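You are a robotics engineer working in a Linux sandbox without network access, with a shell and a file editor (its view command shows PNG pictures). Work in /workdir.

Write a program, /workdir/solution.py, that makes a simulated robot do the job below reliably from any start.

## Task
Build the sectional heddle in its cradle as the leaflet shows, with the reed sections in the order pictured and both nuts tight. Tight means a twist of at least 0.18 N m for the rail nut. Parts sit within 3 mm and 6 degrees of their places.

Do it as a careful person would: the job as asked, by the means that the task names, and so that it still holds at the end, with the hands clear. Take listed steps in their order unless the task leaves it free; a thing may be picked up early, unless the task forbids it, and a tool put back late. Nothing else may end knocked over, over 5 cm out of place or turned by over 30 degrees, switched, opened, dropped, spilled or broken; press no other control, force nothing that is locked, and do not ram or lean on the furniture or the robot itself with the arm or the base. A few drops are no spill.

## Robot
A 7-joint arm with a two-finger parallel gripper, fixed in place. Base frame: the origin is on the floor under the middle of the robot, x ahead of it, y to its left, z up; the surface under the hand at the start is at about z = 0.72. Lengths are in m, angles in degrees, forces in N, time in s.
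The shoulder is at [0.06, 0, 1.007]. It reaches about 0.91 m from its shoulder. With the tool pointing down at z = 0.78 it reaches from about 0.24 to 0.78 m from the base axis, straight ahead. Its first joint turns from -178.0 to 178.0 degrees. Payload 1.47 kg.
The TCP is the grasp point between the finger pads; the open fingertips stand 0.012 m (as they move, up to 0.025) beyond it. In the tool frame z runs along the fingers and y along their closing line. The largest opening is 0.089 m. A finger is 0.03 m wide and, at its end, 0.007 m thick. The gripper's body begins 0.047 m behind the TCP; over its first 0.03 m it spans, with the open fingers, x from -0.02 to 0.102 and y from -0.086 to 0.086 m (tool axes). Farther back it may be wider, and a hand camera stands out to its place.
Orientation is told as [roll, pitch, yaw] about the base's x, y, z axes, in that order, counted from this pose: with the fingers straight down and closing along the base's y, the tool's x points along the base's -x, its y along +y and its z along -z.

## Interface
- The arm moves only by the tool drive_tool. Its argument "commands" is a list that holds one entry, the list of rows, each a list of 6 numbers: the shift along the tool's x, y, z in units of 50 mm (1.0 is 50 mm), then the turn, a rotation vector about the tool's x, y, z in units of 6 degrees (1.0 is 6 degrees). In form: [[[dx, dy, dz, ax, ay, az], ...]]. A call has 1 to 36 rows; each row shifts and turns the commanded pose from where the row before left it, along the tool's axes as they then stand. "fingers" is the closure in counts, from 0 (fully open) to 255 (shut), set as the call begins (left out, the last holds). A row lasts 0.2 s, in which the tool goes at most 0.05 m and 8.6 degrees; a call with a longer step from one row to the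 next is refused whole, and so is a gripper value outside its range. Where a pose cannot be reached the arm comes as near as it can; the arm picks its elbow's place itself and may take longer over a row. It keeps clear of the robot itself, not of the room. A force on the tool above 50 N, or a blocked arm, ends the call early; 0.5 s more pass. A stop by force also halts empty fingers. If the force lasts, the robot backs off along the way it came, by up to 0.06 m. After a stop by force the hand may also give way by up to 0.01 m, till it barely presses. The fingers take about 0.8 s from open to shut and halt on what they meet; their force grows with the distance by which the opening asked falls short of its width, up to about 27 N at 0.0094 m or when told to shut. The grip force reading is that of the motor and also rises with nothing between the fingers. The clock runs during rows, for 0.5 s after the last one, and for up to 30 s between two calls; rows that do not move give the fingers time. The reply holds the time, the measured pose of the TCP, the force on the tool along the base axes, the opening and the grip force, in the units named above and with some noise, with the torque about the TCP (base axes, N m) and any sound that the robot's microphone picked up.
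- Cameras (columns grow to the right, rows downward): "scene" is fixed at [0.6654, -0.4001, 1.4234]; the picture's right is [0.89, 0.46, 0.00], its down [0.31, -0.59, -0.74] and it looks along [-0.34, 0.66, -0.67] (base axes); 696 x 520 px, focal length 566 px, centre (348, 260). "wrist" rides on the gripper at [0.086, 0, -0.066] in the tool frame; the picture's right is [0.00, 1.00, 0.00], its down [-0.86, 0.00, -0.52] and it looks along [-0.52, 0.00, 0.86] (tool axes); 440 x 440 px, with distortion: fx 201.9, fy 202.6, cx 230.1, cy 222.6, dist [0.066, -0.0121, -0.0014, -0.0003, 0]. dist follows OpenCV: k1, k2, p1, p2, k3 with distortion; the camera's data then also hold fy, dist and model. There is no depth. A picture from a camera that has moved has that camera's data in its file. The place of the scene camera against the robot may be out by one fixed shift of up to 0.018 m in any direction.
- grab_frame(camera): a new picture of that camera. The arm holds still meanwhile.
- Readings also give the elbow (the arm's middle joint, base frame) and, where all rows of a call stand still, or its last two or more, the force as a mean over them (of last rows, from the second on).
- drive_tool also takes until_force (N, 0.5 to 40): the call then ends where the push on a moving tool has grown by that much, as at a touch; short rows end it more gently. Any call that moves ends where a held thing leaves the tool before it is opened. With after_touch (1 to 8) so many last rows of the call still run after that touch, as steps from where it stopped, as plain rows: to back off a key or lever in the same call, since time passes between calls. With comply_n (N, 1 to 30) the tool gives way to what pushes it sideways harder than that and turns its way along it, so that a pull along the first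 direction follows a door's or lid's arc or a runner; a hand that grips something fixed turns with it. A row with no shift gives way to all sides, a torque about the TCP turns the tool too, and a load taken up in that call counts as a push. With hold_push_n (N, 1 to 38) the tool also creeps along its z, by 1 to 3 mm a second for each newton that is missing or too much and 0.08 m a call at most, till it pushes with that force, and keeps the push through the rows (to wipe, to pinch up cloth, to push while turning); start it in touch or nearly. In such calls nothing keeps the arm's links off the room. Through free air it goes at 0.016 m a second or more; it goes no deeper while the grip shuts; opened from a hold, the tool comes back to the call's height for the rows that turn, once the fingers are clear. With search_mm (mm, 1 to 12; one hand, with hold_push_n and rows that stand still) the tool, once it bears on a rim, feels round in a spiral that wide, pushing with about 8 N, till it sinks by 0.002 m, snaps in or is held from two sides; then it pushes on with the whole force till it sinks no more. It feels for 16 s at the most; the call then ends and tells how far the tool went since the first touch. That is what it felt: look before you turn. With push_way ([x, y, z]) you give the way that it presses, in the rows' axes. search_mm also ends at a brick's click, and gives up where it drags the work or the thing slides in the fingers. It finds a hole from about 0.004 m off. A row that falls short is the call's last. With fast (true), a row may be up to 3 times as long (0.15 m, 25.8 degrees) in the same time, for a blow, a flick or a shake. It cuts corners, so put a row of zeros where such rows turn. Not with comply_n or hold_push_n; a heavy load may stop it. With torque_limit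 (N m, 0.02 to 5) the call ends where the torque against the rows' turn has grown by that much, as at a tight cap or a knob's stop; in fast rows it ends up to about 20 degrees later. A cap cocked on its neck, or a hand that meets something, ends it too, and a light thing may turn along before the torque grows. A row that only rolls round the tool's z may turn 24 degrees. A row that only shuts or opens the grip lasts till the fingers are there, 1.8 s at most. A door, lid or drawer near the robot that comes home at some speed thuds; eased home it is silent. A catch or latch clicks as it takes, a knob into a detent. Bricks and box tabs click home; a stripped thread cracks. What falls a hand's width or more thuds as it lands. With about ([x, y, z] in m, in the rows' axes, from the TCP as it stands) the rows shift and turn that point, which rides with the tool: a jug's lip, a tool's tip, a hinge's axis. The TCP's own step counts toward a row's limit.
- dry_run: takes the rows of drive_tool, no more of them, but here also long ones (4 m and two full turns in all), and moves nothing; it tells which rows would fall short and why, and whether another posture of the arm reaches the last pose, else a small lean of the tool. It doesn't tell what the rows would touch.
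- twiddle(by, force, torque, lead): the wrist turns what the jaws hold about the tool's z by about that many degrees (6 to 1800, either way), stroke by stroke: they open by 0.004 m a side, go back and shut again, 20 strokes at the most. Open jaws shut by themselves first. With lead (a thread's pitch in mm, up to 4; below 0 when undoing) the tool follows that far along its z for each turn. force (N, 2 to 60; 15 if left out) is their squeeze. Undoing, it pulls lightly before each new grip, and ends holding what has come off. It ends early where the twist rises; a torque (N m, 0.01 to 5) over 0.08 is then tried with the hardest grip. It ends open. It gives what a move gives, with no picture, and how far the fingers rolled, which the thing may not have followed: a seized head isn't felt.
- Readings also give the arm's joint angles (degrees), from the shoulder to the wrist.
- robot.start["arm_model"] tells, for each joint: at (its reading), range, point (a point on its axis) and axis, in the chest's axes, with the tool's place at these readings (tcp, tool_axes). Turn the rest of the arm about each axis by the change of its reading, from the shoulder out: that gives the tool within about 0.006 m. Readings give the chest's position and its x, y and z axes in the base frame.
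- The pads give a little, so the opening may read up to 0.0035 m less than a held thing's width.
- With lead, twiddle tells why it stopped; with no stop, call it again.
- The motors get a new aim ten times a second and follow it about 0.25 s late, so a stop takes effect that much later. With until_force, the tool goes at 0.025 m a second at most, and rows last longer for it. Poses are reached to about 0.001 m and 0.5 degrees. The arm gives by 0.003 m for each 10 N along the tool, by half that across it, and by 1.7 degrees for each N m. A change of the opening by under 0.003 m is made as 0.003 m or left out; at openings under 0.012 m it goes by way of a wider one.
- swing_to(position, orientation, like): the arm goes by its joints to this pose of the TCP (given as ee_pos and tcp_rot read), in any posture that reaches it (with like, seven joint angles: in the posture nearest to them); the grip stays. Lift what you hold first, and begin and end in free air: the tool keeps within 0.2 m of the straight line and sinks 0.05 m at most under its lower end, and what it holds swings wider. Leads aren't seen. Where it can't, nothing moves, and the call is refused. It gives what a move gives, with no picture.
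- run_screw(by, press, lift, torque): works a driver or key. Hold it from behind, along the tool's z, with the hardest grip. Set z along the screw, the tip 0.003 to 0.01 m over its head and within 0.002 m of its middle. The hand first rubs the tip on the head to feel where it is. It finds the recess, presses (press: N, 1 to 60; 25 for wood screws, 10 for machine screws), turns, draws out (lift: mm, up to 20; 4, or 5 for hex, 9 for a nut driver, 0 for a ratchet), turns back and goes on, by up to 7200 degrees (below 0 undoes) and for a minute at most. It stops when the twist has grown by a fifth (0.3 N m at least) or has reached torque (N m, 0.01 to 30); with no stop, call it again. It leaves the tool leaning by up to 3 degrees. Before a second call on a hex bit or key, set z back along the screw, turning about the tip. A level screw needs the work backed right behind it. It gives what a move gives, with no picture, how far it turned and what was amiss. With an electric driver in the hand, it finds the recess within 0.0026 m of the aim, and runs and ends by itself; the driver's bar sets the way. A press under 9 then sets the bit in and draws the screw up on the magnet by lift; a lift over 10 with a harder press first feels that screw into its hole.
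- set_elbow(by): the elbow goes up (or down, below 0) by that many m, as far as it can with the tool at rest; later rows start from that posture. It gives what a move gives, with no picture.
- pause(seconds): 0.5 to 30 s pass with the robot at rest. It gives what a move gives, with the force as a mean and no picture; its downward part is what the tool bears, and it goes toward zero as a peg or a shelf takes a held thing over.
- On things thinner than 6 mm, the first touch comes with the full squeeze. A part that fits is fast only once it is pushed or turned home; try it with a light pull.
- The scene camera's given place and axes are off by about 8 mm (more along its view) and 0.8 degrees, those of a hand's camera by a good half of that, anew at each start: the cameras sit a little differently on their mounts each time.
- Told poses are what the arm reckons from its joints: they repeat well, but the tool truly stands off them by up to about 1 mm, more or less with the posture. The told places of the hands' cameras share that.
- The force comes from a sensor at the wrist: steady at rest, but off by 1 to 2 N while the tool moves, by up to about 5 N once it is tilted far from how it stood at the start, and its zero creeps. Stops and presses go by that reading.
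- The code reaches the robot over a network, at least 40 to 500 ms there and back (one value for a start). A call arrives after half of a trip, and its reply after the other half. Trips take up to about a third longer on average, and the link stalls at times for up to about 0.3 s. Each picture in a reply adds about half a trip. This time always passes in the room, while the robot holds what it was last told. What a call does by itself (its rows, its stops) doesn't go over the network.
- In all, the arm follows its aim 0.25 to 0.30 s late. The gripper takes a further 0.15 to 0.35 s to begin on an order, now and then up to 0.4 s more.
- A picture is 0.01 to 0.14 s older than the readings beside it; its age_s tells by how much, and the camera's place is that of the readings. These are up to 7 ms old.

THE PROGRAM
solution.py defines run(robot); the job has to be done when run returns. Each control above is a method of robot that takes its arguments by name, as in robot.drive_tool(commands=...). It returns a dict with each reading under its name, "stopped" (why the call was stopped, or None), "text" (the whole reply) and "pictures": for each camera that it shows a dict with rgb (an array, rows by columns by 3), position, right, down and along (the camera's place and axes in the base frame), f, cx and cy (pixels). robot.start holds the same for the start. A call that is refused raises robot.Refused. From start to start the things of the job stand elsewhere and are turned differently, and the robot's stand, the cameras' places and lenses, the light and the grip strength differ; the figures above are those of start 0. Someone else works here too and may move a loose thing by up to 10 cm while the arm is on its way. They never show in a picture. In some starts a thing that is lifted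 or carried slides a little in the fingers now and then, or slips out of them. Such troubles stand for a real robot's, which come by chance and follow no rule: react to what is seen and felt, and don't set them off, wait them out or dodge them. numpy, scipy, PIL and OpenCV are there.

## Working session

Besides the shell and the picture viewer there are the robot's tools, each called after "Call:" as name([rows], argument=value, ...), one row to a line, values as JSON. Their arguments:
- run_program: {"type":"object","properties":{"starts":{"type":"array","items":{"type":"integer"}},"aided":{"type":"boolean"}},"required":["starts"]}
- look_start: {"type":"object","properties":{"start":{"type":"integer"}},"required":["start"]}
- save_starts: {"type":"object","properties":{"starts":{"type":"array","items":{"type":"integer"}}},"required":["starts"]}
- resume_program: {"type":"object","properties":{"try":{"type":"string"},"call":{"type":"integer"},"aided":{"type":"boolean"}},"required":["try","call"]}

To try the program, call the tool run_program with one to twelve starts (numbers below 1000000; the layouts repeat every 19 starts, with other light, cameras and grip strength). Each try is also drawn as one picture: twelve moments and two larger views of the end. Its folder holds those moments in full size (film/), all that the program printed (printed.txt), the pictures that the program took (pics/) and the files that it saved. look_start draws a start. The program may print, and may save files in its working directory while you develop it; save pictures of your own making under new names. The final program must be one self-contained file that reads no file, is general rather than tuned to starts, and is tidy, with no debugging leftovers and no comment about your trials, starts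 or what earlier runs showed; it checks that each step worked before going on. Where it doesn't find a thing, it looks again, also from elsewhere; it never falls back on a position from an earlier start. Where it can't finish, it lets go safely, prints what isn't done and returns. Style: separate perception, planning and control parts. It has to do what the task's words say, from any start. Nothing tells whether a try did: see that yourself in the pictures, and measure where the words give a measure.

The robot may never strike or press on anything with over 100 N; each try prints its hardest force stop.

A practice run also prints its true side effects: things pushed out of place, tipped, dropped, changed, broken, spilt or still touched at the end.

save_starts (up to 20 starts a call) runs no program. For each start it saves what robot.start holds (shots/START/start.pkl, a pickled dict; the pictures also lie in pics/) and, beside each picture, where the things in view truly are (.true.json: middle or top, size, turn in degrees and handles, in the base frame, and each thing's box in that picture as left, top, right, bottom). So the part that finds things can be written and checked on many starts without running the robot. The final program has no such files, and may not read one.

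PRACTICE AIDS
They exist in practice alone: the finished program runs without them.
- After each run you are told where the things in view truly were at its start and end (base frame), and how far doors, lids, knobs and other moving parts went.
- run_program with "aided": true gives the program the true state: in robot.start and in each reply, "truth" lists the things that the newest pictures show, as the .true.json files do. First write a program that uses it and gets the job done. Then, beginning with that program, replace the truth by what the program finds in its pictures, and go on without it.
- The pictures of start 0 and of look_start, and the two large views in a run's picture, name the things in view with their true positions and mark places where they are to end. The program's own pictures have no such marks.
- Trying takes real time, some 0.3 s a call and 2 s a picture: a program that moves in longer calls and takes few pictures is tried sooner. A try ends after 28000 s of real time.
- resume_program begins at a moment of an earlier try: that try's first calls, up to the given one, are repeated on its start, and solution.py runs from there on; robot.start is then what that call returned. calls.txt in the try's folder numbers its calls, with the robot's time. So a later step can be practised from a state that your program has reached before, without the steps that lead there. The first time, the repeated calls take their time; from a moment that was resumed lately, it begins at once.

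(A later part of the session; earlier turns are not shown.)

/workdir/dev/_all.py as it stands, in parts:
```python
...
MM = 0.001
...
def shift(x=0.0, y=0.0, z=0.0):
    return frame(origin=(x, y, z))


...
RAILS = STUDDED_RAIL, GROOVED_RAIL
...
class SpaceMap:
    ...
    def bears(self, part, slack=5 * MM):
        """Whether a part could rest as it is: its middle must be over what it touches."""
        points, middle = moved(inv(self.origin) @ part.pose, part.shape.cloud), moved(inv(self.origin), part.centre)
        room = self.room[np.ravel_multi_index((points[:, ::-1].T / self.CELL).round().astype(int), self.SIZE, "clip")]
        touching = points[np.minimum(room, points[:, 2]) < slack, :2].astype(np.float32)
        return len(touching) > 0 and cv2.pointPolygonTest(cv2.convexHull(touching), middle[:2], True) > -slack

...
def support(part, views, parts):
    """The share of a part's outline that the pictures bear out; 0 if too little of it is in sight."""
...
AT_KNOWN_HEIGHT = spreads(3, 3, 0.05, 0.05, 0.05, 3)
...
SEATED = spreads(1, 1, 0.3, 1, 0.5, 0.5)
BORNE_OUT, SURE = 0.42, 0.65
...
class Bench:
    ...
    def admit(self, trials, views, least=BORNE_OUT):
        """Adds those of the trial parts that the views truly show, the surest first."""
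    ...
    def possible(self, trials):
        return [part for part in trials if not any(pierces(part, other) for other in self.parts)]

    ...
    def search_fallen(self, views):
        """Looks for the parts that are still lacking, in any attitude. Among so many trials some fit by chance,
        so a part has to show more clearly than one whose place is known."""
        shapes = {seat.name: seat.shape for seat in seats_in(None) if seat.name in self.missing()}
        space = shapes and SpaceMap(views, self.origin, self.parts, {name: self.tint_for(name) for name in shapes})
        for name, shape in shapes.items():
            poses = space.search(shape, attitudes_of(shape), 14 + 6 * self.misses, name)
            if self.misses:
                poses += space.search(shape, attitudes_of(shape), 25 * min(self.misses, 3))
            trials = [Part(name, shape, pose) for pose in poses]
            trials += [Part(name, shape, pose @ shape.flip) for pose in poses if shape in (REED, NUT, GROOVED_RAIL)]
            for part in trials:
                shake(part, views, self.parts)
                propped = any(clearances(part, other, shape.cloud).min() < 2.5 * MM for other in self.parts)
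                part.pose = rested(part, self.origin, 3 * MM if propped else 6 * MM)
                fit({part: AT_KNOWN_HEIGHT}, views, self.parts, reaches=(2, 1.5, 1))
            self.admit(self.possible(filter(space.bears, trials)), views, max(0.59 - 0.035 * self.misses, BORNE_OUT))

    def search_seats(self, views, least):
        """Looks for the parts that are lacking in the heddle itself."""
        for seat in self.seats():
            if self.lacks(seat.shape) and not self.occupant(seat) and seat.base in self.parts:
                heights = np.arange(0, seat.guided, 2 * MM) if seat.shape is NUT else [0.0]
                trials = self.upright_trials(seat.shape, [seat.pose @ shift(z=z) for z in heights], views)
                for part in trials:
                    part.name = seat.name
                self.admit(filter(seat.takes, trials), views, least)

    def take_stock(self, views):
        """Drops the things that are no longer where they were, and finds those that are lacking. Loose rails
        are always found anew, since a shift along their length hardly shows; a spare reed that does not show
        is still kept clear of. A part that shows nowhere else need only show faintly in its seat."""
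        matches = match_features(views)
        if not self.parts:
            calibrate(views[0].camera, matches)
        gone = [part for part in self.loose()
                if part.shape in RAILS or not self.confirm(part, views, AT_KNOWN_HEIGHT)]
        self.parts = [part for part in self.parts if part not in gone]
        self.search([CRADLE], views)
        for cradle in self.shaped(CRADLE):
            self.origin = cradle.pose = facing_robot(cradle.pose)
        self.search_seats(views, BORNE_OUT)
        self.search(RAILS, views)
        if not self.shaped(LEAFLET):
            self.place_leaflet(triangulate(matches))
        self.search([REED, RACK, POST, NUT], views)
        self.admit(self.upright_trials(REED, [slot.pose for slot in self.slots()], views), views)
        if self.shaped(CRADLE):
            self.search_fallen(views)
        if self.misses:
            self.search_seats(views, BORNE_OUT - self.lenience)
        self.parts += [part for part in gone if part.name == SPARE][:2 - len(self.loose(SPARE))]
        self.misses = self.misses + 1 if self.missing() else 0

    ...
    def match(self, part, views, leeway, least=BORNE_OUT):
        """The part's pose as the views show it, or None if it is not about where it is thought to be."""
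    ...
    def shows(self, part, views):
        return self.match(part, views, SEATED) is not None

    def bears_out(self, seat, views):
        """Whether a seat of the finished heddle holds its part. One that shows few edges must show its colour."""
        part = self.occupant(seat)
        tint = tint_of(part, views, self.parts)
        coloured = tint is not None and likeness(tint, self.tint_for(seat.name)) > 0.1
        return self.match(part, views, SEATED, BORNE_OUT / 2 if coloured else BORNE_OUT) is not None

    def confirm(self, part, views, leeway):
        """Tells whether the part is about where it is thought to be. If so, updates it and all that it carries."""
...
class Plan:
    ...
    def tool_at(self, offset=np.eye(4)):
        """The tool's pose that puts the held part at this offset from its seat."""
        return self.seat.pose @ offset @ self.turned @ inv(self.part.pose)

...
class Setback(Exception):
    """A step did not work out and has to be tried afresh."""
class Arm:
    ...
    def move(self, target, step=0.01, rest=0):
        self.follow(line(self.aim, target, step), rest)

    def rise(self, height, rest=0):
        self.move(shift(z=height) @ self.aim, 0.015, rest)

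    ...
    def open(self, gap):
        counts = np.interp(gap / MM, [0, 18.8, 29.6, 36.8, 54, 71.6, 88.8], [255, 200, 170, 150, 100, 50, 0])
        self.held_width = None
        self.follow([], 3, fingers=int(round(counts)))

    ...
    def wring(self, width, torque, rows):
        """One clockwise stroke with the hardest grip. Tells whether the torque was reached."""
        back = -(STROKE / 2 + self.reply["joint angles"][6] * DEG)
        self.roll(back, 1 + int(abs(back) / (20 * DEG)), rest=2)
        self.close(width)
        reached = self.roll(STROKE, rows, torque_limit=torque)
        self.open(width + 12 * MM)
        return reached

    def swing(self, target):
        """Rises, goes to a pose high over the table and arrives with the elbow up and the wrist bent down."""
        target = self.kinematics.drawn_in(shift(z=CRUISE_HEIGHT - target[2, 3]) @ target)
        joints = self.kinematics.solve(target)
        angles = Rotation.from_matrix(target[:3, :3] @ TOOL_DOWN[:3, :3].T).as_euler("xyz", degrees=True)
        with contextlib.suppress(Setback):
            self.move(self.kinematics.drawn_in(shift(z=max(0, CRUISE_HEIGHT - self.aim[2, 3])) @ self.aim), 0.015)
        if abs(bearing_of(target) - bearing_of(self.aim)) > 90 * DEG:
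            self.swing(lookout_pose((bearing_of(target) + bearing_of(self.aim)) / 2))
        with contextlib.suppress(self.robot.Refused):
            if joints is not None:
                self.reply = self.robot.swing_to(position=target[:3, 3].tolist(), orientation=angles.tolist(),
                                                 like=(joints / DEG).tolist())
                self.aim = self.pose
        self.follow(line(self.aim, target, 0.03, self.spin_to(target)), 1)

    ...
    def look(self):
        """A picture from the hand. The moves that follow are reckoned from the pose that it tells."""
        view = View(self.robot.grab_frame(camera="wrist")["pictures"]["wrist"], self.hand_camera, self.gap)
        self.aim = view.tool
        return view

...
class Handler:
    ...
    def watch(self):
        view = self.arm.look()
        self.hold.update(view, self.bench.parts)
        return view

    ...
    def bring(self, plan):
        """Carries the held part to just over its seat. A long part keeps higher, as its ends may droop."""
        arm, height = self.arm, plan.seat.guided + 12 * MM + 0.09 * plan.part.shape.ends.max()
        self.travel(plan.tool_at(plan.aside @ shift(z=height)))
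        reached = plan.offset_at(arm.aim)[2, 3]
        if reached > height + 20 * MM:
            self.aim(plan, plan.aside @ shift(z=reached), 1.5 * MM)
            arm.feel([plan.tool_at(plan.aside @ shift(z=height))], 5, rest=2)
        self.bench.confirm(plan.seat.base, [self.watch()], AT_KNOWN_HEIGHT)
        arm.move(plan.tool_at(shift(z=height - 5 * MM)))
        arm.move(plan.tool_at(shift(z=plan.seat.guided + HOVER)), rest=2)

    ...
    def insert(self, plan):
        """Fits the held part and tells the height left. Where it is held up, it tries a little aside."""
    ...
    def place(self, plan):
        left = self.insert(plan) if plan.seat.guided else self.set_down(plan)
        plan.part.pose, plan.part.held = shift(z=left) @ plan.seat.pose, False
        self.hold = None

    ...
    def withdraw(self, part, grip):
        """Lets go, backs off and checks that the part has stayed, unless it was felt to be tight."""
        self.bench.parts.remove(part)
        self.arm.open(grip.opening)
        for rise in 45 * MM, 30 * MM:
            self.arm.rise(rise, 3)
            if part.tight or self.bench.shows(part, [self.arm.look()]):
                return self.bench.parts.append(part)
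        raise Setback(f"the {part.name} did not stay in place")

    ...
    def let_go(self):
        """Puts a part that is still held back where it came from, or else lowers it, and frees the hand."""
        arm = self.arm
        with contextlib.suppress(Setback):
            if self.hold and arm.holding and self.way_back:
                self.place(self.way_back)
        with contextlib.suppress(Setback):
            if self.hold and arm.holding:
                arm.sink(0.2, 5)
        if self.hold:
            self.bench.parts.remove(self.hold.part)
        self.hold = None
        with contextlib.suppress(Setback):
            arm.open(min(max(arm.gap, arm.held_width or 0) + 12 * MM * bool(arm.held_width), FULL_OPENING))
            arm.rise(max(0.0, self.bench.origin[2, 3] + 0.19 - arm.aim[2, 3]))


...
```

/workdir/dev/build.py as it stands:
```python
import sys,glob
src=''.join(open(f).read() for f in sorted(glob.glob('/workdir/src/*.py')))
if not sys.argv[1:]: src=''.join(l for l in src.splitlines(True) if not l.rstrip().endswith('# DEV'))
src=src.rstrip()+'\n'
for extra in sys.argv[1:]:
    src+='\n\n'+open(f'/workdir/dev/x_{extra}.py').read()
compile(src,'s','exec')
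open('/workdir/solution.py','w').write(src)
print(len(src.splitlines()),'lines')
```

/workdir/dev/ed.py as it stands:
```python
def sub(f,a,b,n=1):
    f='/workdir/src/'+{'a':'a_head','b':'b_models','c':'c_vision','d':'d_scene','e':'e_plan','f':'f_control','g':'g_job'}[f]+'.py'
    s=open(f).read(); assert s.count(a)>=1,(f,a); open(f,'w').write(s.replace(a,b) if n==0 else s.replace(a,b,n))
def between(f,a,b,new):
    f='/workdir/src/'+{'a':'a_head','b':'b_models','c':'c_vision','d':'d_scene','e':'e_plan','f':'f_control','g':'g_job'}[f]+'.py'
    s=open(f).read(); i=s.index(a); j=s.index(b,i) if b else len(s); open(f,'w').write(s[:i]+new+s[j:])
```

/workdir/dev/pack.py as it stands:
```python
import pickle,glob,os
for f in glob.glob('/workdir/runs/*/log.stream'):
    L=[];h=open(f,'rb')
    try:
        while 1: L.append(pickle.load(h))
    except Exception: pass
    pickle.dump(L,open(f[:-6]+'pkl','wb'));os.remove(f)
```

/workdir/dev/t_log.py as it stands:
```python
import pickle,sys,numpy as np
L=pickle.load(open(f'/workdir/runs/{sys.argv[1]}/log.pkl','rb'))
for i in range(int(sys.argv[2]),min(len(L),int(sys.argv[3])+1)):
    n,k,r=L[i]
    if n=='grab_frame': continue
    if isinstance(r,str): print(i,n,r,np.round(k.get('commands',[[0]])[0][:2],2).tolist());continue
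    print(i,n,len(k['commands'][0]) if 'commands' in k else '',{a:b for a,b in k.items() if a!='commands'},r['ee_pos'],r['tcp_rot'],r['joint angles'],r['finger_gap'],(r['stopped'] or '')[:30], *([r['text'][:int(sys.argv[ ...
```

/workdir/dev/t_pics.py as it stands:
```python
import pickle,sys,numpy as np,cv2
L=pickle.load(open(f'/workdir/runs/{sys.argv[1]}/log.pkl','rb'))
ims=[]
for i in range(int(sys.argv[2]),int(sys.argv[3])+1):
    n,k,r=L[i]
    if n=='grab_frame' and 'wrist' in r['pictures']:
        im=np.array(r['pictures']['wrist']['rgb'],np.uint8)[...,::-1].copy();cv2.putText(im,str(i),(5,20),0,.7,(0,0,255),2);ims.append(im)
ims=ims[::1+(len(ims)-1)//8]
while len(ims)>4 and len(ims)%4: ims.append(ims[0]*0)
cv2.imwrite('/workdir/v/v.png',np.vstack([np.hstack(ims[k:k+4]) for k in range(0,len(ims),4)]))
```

View /workdir/v/v.png

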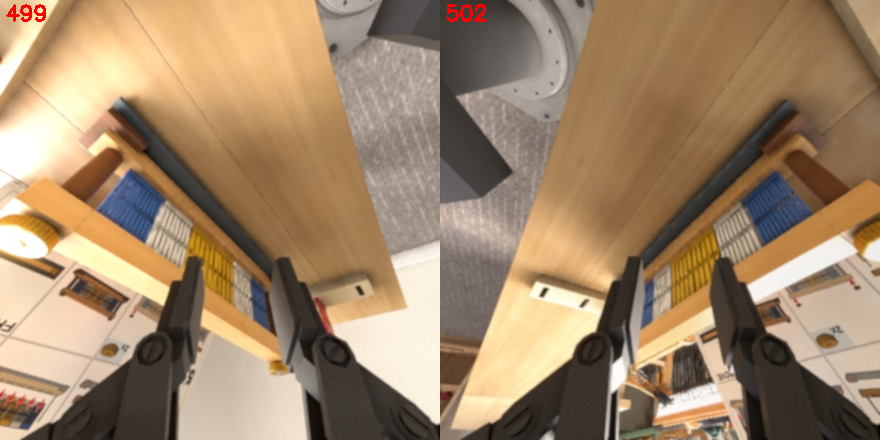

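```bash
cd /workdir && sed -n 160,270p runs/037_start58/out.txt | cut -c1-170 | grep -v "confirm \(red\|rack\|nut\|post\|.* reed\)"
```

```text
survey 256 [ 3.3  -0.85 -4.88  0.02  0.17 -0.12]
[('cradle', 0, 0, 0, 0.86), ('leaflet', 0, 143, 3, 0.0), ('red reed', 264, 15, 2, 0.72, 71, 52), ('white reed', -265, 90, 6, 0.7, 3, 16), ('yellow reed', 265, -59, 2, 0.6
blue reed 814.6 256
   grip blue reed -180 180 0 [  0.     0.   107.16] to [115.2    0.45  17.66  -0.01  -0.12   0.01]
   closed 0.0081 [ 0.32 -0.09  0.28  0.19 -0.3  -0.23]
   hold [-0.75 -0.75  0.  ]  [-0.09  0.71  0.71] [-0.   -0.23 -0.   -0.1   0.01  0.  ]
   hold [-0.75 -0.75  0.  ]  [-0.07  0.68  0.72] [-0.01  0.14 -0.    0.13  0.01 -0.04]
   hold [-0.75 -0.75  0.  ]  [-0.07  0.67  0.76] [ 0.06 -0.14 -0.   -0.09 -0.02  0.03]
   confirm studded rail 0.21 [-0.04  0.26  0.01  0.   -0.    0.08] 
   confirm studded rail 0.21 [-0.02  0.27  0.01  0.   -0.    0.09] wide
   miss [ 0.85 -2.37  0.54  0.25  0.24 -0.17]
   hold [-0.75 -0.75  0.  ]  [-0.07  0.68  0.76] [ 0.04 -0.12 -0.   -0.08 -0.02  0.03]
   confirm studded rail 0.15 [ 0.07  0.38  0.01 -0.   -0.    0.  ] 
   confirm studded rail 0.16 [-0.08  0.5   0.01  0.   -0.01  0.26] wide
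   miss [ 0.35  0.1   0.81  0.26  0.23 -0.17]
   hold [-0.75 -0.75  0.  ]  [-0.07  0.6   0.69] [ 0.07 -0.23 -0.   -0.1  -0.01 -0.  ]
   confirm studded rail 0.17 [ 0.    0.25  0.01 -0.    0.   -0.02] 
   confirm studded rail 0.17 [-0.05  0.39  0.01  0.   -0.02  0.93] wide
Setback: the arm falls short of its aim.
273
   [274] drive_tool stopped: stopped in row 8: the force on the tool changed by as much as was asked; the commanded pose now lies on the row's line, as far along as the t
   elbow [65.0, 24.1, -41.8, 102.4, 1.7, 55.4, 70.2] [0.157, 0.126, 1.259] [0.5804, 0.2291, 0.9203]
   elbow [55.5, 21.4, -30.5, 102.4, -4.6, 55.5, 74.4] [0.1662, 0.1079, 1.2629] [0.5804, 0.2291, 0.9204] 945.6
   confirm cradle 0.75 [ 0.05  0.05 -0.03 -0.01  0.03  0.05] 
survey 305 [ 3.3  -0.85 -4.88  0.02  0.17 -0.12]
[('cradle', 0, 0, 0, 0.86), ('leaflet', 0, 143, 3, 0.0), ('red reed', 265, 15, 2, 0.72, 71, 52), ('white reed', -265, 90, 6, 0.7, 3, 16), ('yellow reed', 264, -59, 2, 0.6
relocating 305 [ 0.39 -0.13]
   grip nut -90 180 32 [ 0.   10.55 32.34] to [ 390. -130.   -0.   -0.   -0.    0.]
   elbow [38.2, 56.8, -34.2, 68.8, 10.6, 88.6, 142.2] [0.29, 0.143, 1.1308] [0.5985, 0.1082, 0.796]
   elbow [26.9, 52.6, -14.9, 68.8, -3.8, 88.1, 150.3] [0.301, 0.1068, 1.145] [0.5986, 0.1085, 0.7962] 986.4
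   closed 0.0257 [ 0.52  0.01 -0.11  0.09  0.17  0.19]
   hold [0. 0. 0.]  [-0.08  0.84  0.97] [ 0.07  0.03 -0.01  0.   -0.01  0.01]
   [313] drive_tool stopped: stopped in row 8: the held thing left the tool; the commanded pose is now the measured one F=[-0.1, 1.6, 0.5]
Setback: the part is not in the fingers.
314
   elbow [60.3, 15.0, -35.4, 111.1, -7.4, 53.3, 75.3] [0.1451, 0.0871, 1.279] [0.5545, 0.2019, 0.9211]
   elbow [60.3, 15.0, -35.4, 111.1, -7.4, 53.3, 75.3] [0.1451, 0.0871, 1.279] [0.5545, 0.2019, 0.921] 1052.3
   confirm cradle 0.72 [-0.02 -0.01 -0.03 -0.02  0.01 -0.04] 
survey 344 [ 3.3  -0.85 -4.88  0.02  0.17 -0.12]
[('cradle', 0, 0, 0, 0.86), ('leaflet', 0, 143, 4, 0.0), ('red reed', 265, 15, 3, 0.72, 71, 52), ('white reed', -265, 89, 6, 0.7, 3, 16), ('yellow reed', 264, -59, 2, 0.6
blue reed 1072.4 344
   grip blue reed -180 180 0 [  0.     0.   107.16] to [115.18   0.42  17.63   0.06  -0.11   0.01]
   closed 0.0081 [ 0.26  0.73 -0.26  0.07  0.24  0.34]
   hold [0. 0. 0.]  [-0.07  0.71  0.74] [ 0.05 -0.27 -0.   -0.18  0.05  0.  ]
   hold [0. 0. 0.]  [-0.07  0.67  0.73] [ 0.1   0.04 -0.    0.03  0.04 -0.03]
   hold [0. 0. 0.]  [-0.07  0.69  0.78] [ 0.09 -0.19 -0.   -0.14  0.05  0.04]
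   confirm studded rail 0.13 [-0.02  0.04  0.   -0.    0.   -0.04] 
   confirm studded rail 0.14 [ 0.01  0.04  0.   -0.    0.   -0.07] wide
   miss [-1.34 -3.77 -0.54  0.03 -0.03  0.17]
   hold [0. 0. 0.]  [-0.07  0.69  0.76] [ 0.08 -0.2  -0.   -0.14  0.04  0.04]
   confirm studded rail 0.15 [ 0.01  0.2   0.01  0.   -0.    0.05] 
   confirm studded rail 0.24 [-0.05  0.39  0.01  0.   -0.01  0.49] wide
   miss [ 0.21  0.41  0.26  0.02 -0.04  0.18]
   hold [0. 0. 0.]  [-0.08  0.6   0.73] [ 0.08 -0.24 -0.   -0.15  0.04  0.  ]
   confirm studded rail 0.18 [-1.28  0.47  0.02  0.   -0.    0.06] 
   confirm studded rail 0.18 [-1.37  0.48  0.01 -0.   -0.    0.08] wide
Setback: the arm falls short of its aim.
361
   [362] drive_tool stopped: stopped in row 5: the force on the tool changed by as much as was asked; the commanded pose now lies on the row's line, as far along as the t
   elbow [65.6, 19.3, -37.8, 106.5, -3.6, 55.4, 76.7] [0.146, 0.1111, 1.2697] [0.5509, 0.2442, 0.9207]
   elbow [41.9, 16.1, -11.2, 106.3, -14.1, 56.5, 83.8] [0.164, 0.08, 1.2741] [0.551, 0.244, 0.9205] 1177.0
   confirm cradle 0.75 [-0.01  0.1  -0.01 -0.01 -0.01  0.04] 
```

```bash
cd /workdir && cat > /tmp/e1.py <<'E'
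import sys; sys.path.insert(0,'/workdir/dev')
from ed import *
sub('d','''            self.admit(self.possible(filter(space.bears, trials)), views, max(0.59 - 0.035 * self.misses, BORNE_OUT))''',
'''            trials = [part for part in trials if shape in RAILS or space.bears(part)]
            self.admit(self.possible(trials), views, max(0.59 - 0.035 * self.misses, BORNE_OUT))''')
sub('d','''    def search_seats(self, views, least):
        """Looks for the parts that are lacking in the heddle itself."""''','''    def search_seats(self, views, lenience=0.0):
        """Looks for the parts that are lacking in the heddle itself. A rail always shows well there."""''')
sub('d','''                self.admit(filter(seat.takes, trials), views, least)''','''                self.admit(filter(seat.takes, trials), views, 0.5 if seat.shape in RAILS else BORNE_OUT - lenience)''')
sub('d','self.search_seats(views, BORNE_OUT)\n','self.search_seats(views)\n')
sub('d','self.search_seats(views, BORNE_OUT - self.lenience)','self.search_seats(views, self.lenience)')
sub('d','''        return self.match(part, views, SEATED, BORNE_OUT / 2 if coloured else BORNE_OUT) is not None''',
'''        return part.tight or self.match(part, views, SEATED, BORNE_OUT / 2 if coloured else BORNE_OUT) is not None''')
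sub('f','''        self.bench.confirm(plan.seat.base, [self.watch()], AT_KNOWN_HEIGHT)
        arm.move(plan.tool_at(shift(z=height - 5 * MM)))''','''        base, views = plan.seat.base, [self.watch()]
        if not self.bench.confirm(base, views, AT_KNOWN_HEIGHT) and base.shape in RAILS:
            if 0 < support(base, views, self.bench.parts) < 0.6 * BORNE_OUT:
                self.bench.parts.remove(base)
                raise Setback(f"the {base.name} is not in its place")
        arm.move(plan.tool_at(shift(z=height - 5 * MM)))''')
sub('f','''            if part.tight or self.bench.shows(part, [self.arm.look()]):''','''            if self.bench.shows(part, [self.arm.look()]) or part.tight:''')
sub('f','''        self.open(width + 12 * MM)
        return reached''','''        self.open(width + 12 * MM)
        self.aim = self.pose
        return reached''')
sub('f','''        with contextlib.suppress(Setback):
            if self.hold and arm.holding and self.way_back:
                self.place(self.way_back)''','''        if self.hold and arm.holding and self.way_back:
            with contextlib.suppress(Setback):
                arm.rise(15 * MM, 3)
            with contextlib.suppress(Setback):
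                self.watch()
                self.place(self.way_back)''')
E
python3 /tmp/e1.py && python3 dev/build.py rec res && sed -n 1,16p runs/037_start58/out.txt | cut -c1-150; sed -n 30,48p runs/037_start58/calls.txt | cut -c1-150
```

```text
2431 lines
   elbow [65.4, 19.6, -44.9, 109.3, -0.3, 50.7, 66.8] [0.1492, 0.1061, 1.271] [0.5791, 0.1881, 0.9192]
   elbow [47.5, 15.8, -24.9, 109.2, -9.6, 51.2, 73.2] [0.1611, 0.0782, 1.2759] [0.5792, 0.1878, 0.9192] 46.0
leaflet 0.14332146841879842 73 77
survey 29 [ 2.96 -0.21 -5.83  0.09  0.24 -0.09]
[('cradle', 0, 0, 0, 0.86), ('studded rail', -23, 90, 1, 0.93), ('grooved rail', 39, -121, 0, 0.92), ('leaflet', 0, 143, 0, 0.0), ('red reed', 265, 15
studded rail 65.9 29
   grip studded rail 6 0 0 [ 0.    0.   31.42] to [-0.05  0.05  8.5  -0.25 -0.    0.  ]
   confirm studded rail 0.93 [-0.49  0.29  0.04  0.    0.03  0.07] 
   closed 0.026 [ 0.59  0.15  0.12 -0.17  0.16  0.05]
   hold [0. 0. 0.]  [-0.07  0.9   0.93] [ 0.02  0.26  0.04 -0.21  0.05  0.04]
   hold [0. 0. 0.]  [-0.07  0.91  0.93] [ 0.04  0.24  0.03 -0.29  0.05  0.03]
   [38] drive_tool stopped: stopped in row 10: the held thing left the tool; the commanded pose is now the measured one F=[0.2, -0.1, 0.3]
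Setback: the part is not in the fingers.
39
   elbow [59.2, 15.1, -35.3, 111.6, -7.5, 51.6, 74.8] [0.1461, 0.0859, 1.2789] [0.5608, 0.1963, 0.9191]
   elbow [59.2, 15.1, -35.3, 111.6, -7.5, 51.6, 74.8] [0.1461, 0.0859, 1.2789] [0.5608, 0.1964, 0.9191] 160.4
30 90.8 s drive_tool
31 91.2 s grab_frame
32 93.5 s drive_tool
33 96.0 s drive_tool
34 98.7 s drive_tool
35 99.1 s grab_frame
36 102.3 s drive_tool
37 102.7 s grab_frame
38 105.9 s drive_tool
39 108.1 s drive_tool
40 111.2 s drive_tool
41 115.2 s drive_tool
42 119.5 s swing_to
43 120.8 s drive_tool
44 124.7 s drive_tool
45 125.1 s grab_frame
46 129.1 s drive_tool
47 129.5 s grab_frame
48 133.8 s drive_tool
```

Call:
resume_program(try="037_start58", call=40)

```text
start 58: the program ran to its end; ended at 1343 s after 426 calls; force stops 0; side effects: none; picture: runs/038_start58/film.png
truly, at the start (base frame, m): studded rail middle [0.429, 0.56, 0.789], turned -39.0 degrees; blue reed section middle [0.205, 0.679, 0.775], turned -45.0 degrees; white reed section middle [0.633, 0.357, 0.775], turned -45.0 degrees; yellow reed section middle [0.099, 0.573, 0.775], turned -45.0 degrees; yellow reed section middle [0.527, 0.251, 0.775], turned -45.0 degrees; white reed section middle [0.258, 0.732, 0.775], turned -45.0 degrees; blue reed section middle [0.474, 0.198, 0.775], turned -45.0 degrees; end post middle [0.141, 0.764, 0.759], turned -45.0 degrees; end post middle [0.665, 0.241, 0.759], turned -45.0 degrees; grooved rail middle [0.324, 0.368, 0.731], turned 118.0 degrees; rail nut middle [0.055, 0.694, 0.726], turned -110.0 degrees; rail nut middle [0.589, 0.099, 0.726], turned -149.0 degrees; red reed section middle [0.152, 0.626, 0.775], turned -45.0 degrees; heddle cradle middle [0.382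, 0.481, 0.73], turned -45.0 degrees
truly, at the end (base frame, m): studded rail middle [0.381, 0.479, 0.797], turned -44.0 degrees; blue reed section middle [0.299, 0.559, 0.791], turned -44.0 degrees; white reed section middle [0.43, 0.431, 0.791], turned -44.0 degrees; yellow reed section middle [0.364, 0.495, 0.791], turned -44.0 degrees; yellow reed section middle [0.397, 0.463, 0.791], turned -44.0 degrees; white reed section middle [0.332, 0.527, 0.791], turned -44.0 degrees; blue reed section middle [0.463, 0.399, 0.791], turned -44.0 degrees; end post middle [0.27, 0.587, 0.793], turned -15.0 degrees; end post middle [0.492, 0.372, 0.793], turned -43.0 degrees; grooved rail middle [0.381, 0.48, 0.843], turned 136.0 degrees; rail nut middle [0.27, 0.587, 0.86], turned -120.0 degrees; rail nut middle [0.491, 0.372, 0.86], turned -161.0 degrees; red reed section middle [0.152, 0.626, 0.775], turned -45.0 degrees; heddle cradle middle [0.381, 0.479, 0.73], turned -44.0 degrees; sectional heddle leaflet middle [0.554, 0.653, 0.853], turned -45.0 degrees; red reed section middle [0.58, 0.304, 0.775], turned -45.0 degrees
Setback: the part is not in the fingers. | Setback: the studded rail had to be stood up. | The heddle is built and tight.
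cpu 124 calls 425 peak MB 373
```

```bash
cd /workdir && python3 dev/pack.py; cut -c1-170 runs/038_start58/out.txt | grep -v "elbow" | sed -n 1,70p
```

```text
leaflet 0.14350332329956933 111 120
survey 29 [ 3.08 -0.31 -5.41  0.06  0.2  -0.08]
[('cradle', 0, 0, 0, 0.62), ('grooved rail', 39, -121, 1, 0.9), ('leaflet', 0, 144, 0, 0.0), ('white reed', -264, 90, 4, 0.74, 3, 5), ('blue reed', -264, 15, 3, 0.72, 6, 
studded rail 183.6 29
fallen [ 0.25  9.2  16.98 44.63 -0.02 -0.02]
   confirm studded rail 0.79 [-0.39  0.18 -0.18 -0.   -0.04 -0.05] 
Setback: the part is not in the fingers.
36
   confirm cradle 0.65 [-0.03  0.02  0.06  0.   -0.04  0.02] 
   confirm white reed 0.78 [-0.23  0.06 -0.01  0.01  0.   -0.12] 
   confirm blue reed 0.72 [-0.17  0.21 -0.01 -0.    0.01 -0.24] 
   confirm white reed 0.65 [-0.03 -0.08  0.   -0.01  0.    0.02] 
   confirm rack 0.79 [ 0.    0.04  0.02 -0.01  0.   -0.03] 
   confirm rack 0.88 [-0.07 -0.05 -0.01  0.02  0.01  0.01] 
   confirm post 0.97 [-0.23  0.19  0.01 -0.   -0.    0.03] 
   confirm post 0.94 [ 0.06  0.03 -0.   -0.   -0.    0.01] 
   confirm nut 0.98 [ 0.03  0.11  0.   -0.   -0.    0.  ] 
   confirm nut 0.96 [-0.    0.06  0.   -0.   -0.    0.  ] 
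   confirm yellow reed 0.71 [-0.1  -0.07  0.    0.01  0.   -0.16] 
   confirm red reed 0.75 [-0.4  -0.17 -0.   -0.02 -0.    0.08] 
   confirm blue reed 0.68 [-0.33 -0.    0.   -0.01  0.   -0.6 ] 
   confirm red reed 0.53 [-0.14  0.07 -0.    0.   -0.   -0.52] 
   confirm red reed 0.53 [-0.17  0.05 -0.    0.   -0.01 -0.54] wide
   confirm yellow reed 0.65 [-0.22 -0.02  0.    0.    0.01  0.07] 
survey 66 [ 2.99 -0.32 -5.26  0.08  0.23 -0.09]
[('cradle', 0, 0, 0, 0.62), ('leaflet', 0, 144, 0, 0.0), ('white reed', -265, 90, 4, 0.74, 3, 5), ('blue reed', -265, 15, 3, 0.72, 6, -43), ('white reed', 264, 90, 3, 0.6
studded rail 308.3 66
fallen [ 0.61 12.94 20.1  58.22  0.04 -0.01]
   confirm studded rail 0.89 [-0.08 -0.02  0.04 -0.01 -0.03 -0.01] 
   [73] drive_tool stopped: stopped in row 8: the force on the tool changed by as much as was asked; the commanded pose now lies on the row's line, as far along as the to
   [74] drive_tool stopped: stopped in row 3: the force on the tool changed by as much as was asked; the commanded pose now lies on the row's line, as far along as the to
Setback: the studded rail had to be stood up.
77
   confirm cradle 0.76 [ 0.34 -2.01 -0.06 -0.02 -0.    0.69] 
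   confirm white reed 0.74 [-0.27  0.15  0.01 -0.03 -0.    0.12] 
   confirm blue reed 0.68 [-0.22  0.09  0.01 -0.    0.   -0.05] 
   confirm white reed 0.84 [-0.07  0.05  0.01 -0.02 -0.   -0.1 ] 
   confirm rack 0.83 [-0.01 -0.21 -0.01 -0.    0.01  0.08] 
   confirm rack 0.87 [-0.24  0.12  0.03 -0.03 -0.   -0.09] 
   confirm post 0.97 [-0.46 -0.01  0.    0.   -0.    0.02] 
   confirm post 0.96 [ 0.15 -0.22  0.   -0.   -0.    0.01] 
   confirm nut 0.96 [-0.04 -0.35  0.   -0.    0.   -0.  ] 
   confirm nut 0.96 [-0.57 -0.05 -0.    0.    0.   -0.  ] 
   confirm yellow reed 0.75 [-0.34  0.09  0.01  0.   -0.01  0.33] 
   confirm red reed 0.75 [-0.04 -0.07  0.    0.01 -0.    0.08] 
   confirm blue reed 0.64 [ 0.2   0.04 -0.   -0.   -0.    0.73] 
   confirm blue reed 0.64 [ 0.21  0.04 -0.01 -0.   -0.    0.74] wide
   confirm red reed 0.6 [-0.15  0.22 -0.01 -0.01  0.    0.28] 
   confirm red reed 0.62 [-0.21  0.24 -0.02 -0.01  0.    0.38] wide
   confirm yellow reed 0.72 [-0.06  0.03  0.02  0.02 -0.01  0.65] 
survey 107 [ 2.73 -0.61 -5.34  0.05  0.27 -0.09]
[('cradle', 0, 0, 0, 0.62), ('leaflet', 2, 146, 1, 0.0), ('white reed', -264, 95, 4, 0.74, 3, 5), ('blue reed', -265, 21, 3, 0.72, 6, -43), ('white reed', 265, 88, 3, 0.6
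blue reed 442.2 107
   grip blue reed 180 180 0 [  0.     0.   107.16] to [115.81   0.51  19.44   0.13  -0.01   0.04]
   confirm blue reed 0.75 [-0.43 -0.35 -0.    0.    0.   -0.2 ] 
   closed 0.0081 [-0.09  0.51  0.15 -0.05 -0.11 -0.38]
   hold [0.75 0.   0.  ]  [-0.08  0.65  0.74] [-0.05 -0.07 -0.01  0.19  0.01  0.04]
   hold [0. 0. 0.]  [-0.08  0.61  0.7 ] [ 0.06 -0.12 -0.    0.15 -0.    0.  ]
   hold [0. 0. 0.]  [-0.07  0.64  0.75] [ 0.06 -0.33 -0.    0.    0.01  0.05]
   confirm studded rail 0.98 [-0.58  0.04  0.    0.   -0.    0.04] 
   miss [ 1.09  0.16  0.92 -0.04  0.06 -0.22]
   hold [0. 0. 0.]  [-0.03  0.41  0.66] [ 0.08 -0.42  0.   -0.06  0.02  0.02]
   confirm studded rail 0.98 [ 0.25 -0.16  0.01 -0.   -0.01 -0.03] 
   hold [0. 0. 0.]  [-0.07  0.45  0.71] [ 0.1  -0.16  0.    0.12  0.02 -0.03]
   confirm studded rail 0.99 [-0.22 -0.    0.    0.   -0.    0.05] 
   miss [-0.08 -0.46 -0.32  0.07  0.1   0.21]
   hold [0.75 0.   0.  ]  [-0.1   0.43  0.7 ] [-0.05  0.08 -0.01  0.25  0.   -0.  ]
   left [-0.76  0.17  7.49  0.2   0.55  0.23] [0.8, 0.5, -0.3] [-0.09, 0.13, -0.01]
   [125] drive_tool stopped: stopped in row 3: the force on the tool changed by as much as was asked; the commanded pose now lies on the row's line, as far along as the t
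   hold [0.75 0.   0.  ]  [-0.09  0.4   0.69] [-0.04 -0.48 -0.   -0.09  0.    0.02]
```

View /workdir/runs/038_start58/film.png

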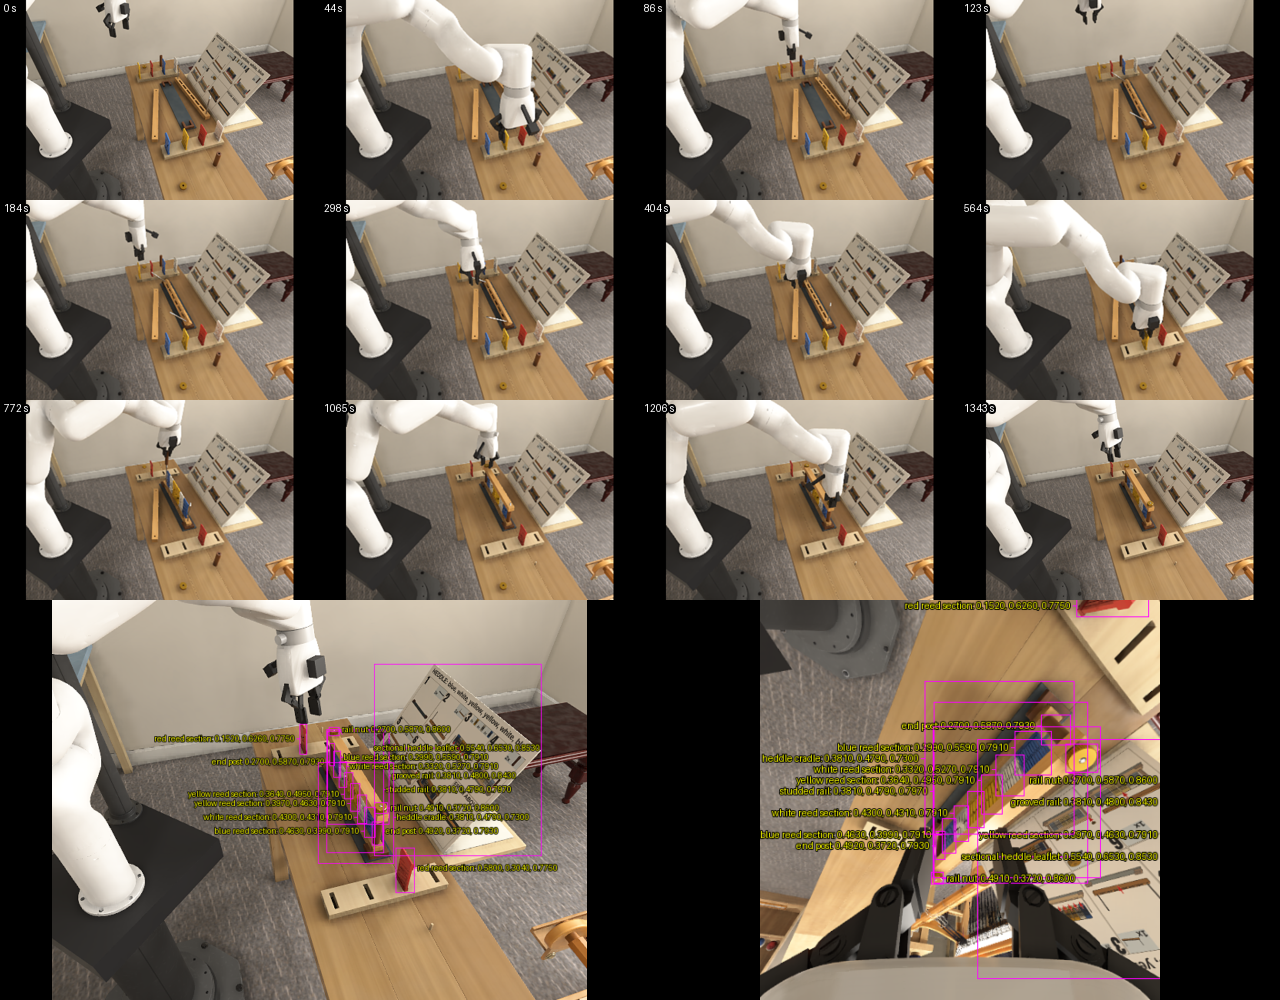

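```bash
cd /workdir && python3 dev/t_log.py 038_start58 29 37; python3 dev/t_log.py 038_start58 66 78; python3 dev/t_pics.py 038_start58 30 76; grep -h "not where" runs/0*/out.txt | sort | uniq -c
```

```text
29 drive_tool 3 {'fingers': 197} [0.1468, 0.5168, 0.9301] [0.0, 0.2, -124.9] [73.6, 12.1, 7.5, 108.3, -1.9, 59.6, 26.7] 0.0201 
30 drive_tool 19 {} [0.4237, 0.3332, 0.8803] [43.0, -28.2, -108.1] [68.7, 21.7, -7.6, 112.4, -47.5, 71.7, 4.3] 0.0201 
32 drive_tool 5 {} [0.4288, 0.3325, 0.8709] [43.3, -28.0, -108.3] [68.3, 22.9, -7.9, 112.3, -48.2, 70.4, 5.2] 0.0201 
33 drive_tool 36 {'until_force': 8} [0.4876, 0.3726, 0.8216] [11.6, -49.1, -60.0] [60.3, 38.6, -3.0, 95.9, -50.7, 69.8, -38.4] 0.0201 
34 drive_tool 4 {'until_force': 8} [0.4959, 0.381, 0.8201] [0.1, -49.8, -45.2] [59.0, 40.6, -1.7, 92.6, -50.8, 70.8, -49.1] 0.0201 
35 drive_tool 5 {'fingers': 255} [0.496, 0.381, 0.8204] [0.2, -49.8, -45.3] [59.1, 40.6, -1.8, 92.6, -50.8, 70.8, -49.0] 0.0 
36 drive_tool 3 {'fingers': 203} [0.496, 0.381, 0.8204] [0.2, -49.8, -45.3] [59.1, 40.6, -1.8, 92.6, -50.8, 70.8, -49.0] 0.018 
37 drive_tool 9 {} [0.4951, 0.381, 0.9095] [0.2, -49.8, -45.3] [59.1, 32.2, -0.8, 91.6, -49.1, 77.5, -55.9] 0.018 
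66 drive_tool 3 {'fingers': 197} [0.1859, 0.5711, 0.9303] [0.1, -0.1, -134.7] [73.9, 24.0, 4.5, 91.4, -2.0, 64.9, 33.5] 0.0208 
67 drive_tool 18 {} [0.2338, 0.5111, 0.8536] [-47.3, -19.5, -151.8] [44.8, 21.5, 11.8, 119.3, 64.7, 51.4, -12.2] 0.0208 
69 drive_tool 5 {} [0.2336, 0.5189, 0.8436] [-47.3, -19.5, -151.8] [45.2, 23.7, 12.1, 117.9, 65.1, 50.4, -12.7] 0.0208 
70 drive_tool 36 {'until_force': 8} [0.2813, 0.5936, 0.8219] [-7.4, -49.7, 144.8] [51.3, 39.4, 6.2, 96.1, 61.7, 53.5, 51.5] 0.0208 
71 drive_tool 2 {'until_force': 8} [0.2851, 0.5982, 0.8215] [0.1, -50.1, 134.9] [51.8, 40.4, 5.5, 94.5, 61.5, 54.0, 58.5] 0.0211 
72 drive_tool 5 {'fingers': 255} [0.2842, 0.5979, 0.8204] [1.3, -50.1, 134.1] [51.8, 40.8, 5.4, 93.9, 61.1, 54.7, 59.2] 0.0053 
73 drive_tool 10 {'until_force': 8} [0.2719, 0.5832, 0.8235] [-1.4, -50.0, 135.6] [53.1, 36.3, 4.4, 100.7, 64.9, 52.3, 55.0] 0.0053 stopped in row 8: the force on
74 drive_tool 6 {'until_force': 4} [0.2718, 0.5834, 0.8205] [-1.3, -49.9, 135.5] [53.1, 36.7, 4.6, 100.6, 64.9, 52.0, 54.9] 0.0053 stopped in row 3: the force on
75 drive_tool 3 {'fingers': 197} [0.2731, 0.5841, 0.8204] [-2.3, -50.2, 136.2] [52.8, 36.8, 4.8, 100.6, 65.4, 51.9, 53.9] 0.0201 
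76 drive_tool 11 {} [0.2719, 0.5818, 0.9005] [-2.3, -50.2, 136.2] [52.6, 27.9, 4.2, 101.6, 61.0, 56.2, 62.2] 0.0201 
77 drive_tool 3 {'fingers': 196} [0.2718, 0.5818, 0.9003] [-2.3, -50.2, 136.2] [52.6, 28.0, 4.2, 101.6, 61.0, 56.2, 62.2] 0.0201 
78 drive_tool 4 {} [0.2718, 0.582, 0.9091] [-2.3, -50.2, 136.2] [52.6, 27.1, 4.2, 101.4, 60.5, 56.7, 63.2] 0.0201 
      5 Setback: the grooved rail is not where it was.
      2 Setback: the nut is not where it was.
      1 Setback: the studded rail is not where it was.
      3 Setback: the white reed is not where it was.
```

```bash
cd /workdir && python3 dev/t_pics.py 038_start58 30 32; cp v/v.png v/a.png; python3 dev/t_pics.py 038_start58 67 69; python3 -c "
import cv2,numpy as np
a=cv2.imread('v/a.png');b=cv2.imread('v/v.png');cv2.imwrite('v/v.png',cv2.resize(np.hstack([a,b]),None,fx=1.5,fy=1.5))"
```

```text
(no output)
```

View /workdir/v/v.png

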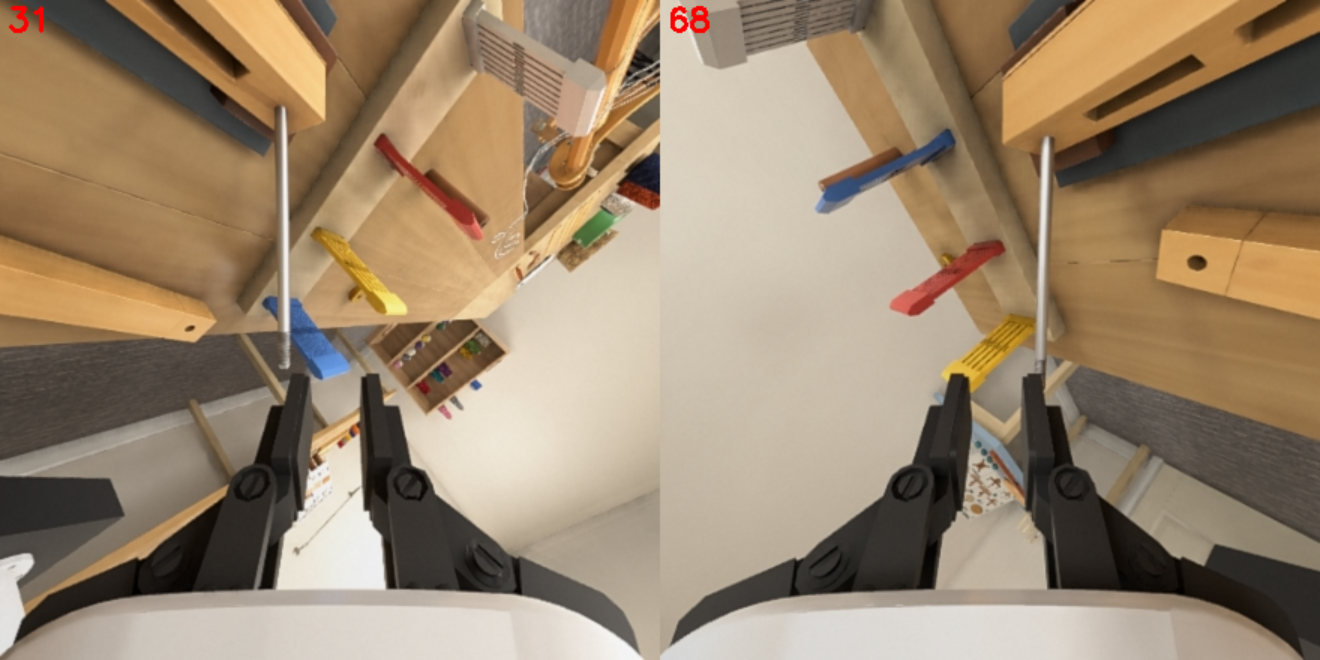

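```bash
cd /workdir && cat > /tmp/e1.py <<'E'
import sys; sys.path.insert(0,'/workdir/dev')
from ed import *
sub('f','AT_KNOWN_HEIGHT) and base.shape in RAILS:','AT_KNOWN_HEIGHT) and plan is not self.way_back:')
E
python3 /tmp/e1.py && grep -h -B1 "^   miss" runs/0[23]*/out.txt | grep "confirm \(rack\|cradle\)" | awk '{print $2, int($3*10)/10}' | sort | uniq -c; python3 dev/build.py rec; cp -r src src_v6
```

```text
      3 cradle 0.4
      4 cradle 0.5
      4 cradle 0.6
     15 cradle 0.7
     85 cradle 0.8
     44 cradle 0.9
      1 cradle 1
     13 rack 0
      5 rack 0.4
     16 rack 0.5
     11 rack 0.6
      2 rack 0.7
     15 rack 0.8
     61 rack 0.9
     16 rack 1
2421 lines
```

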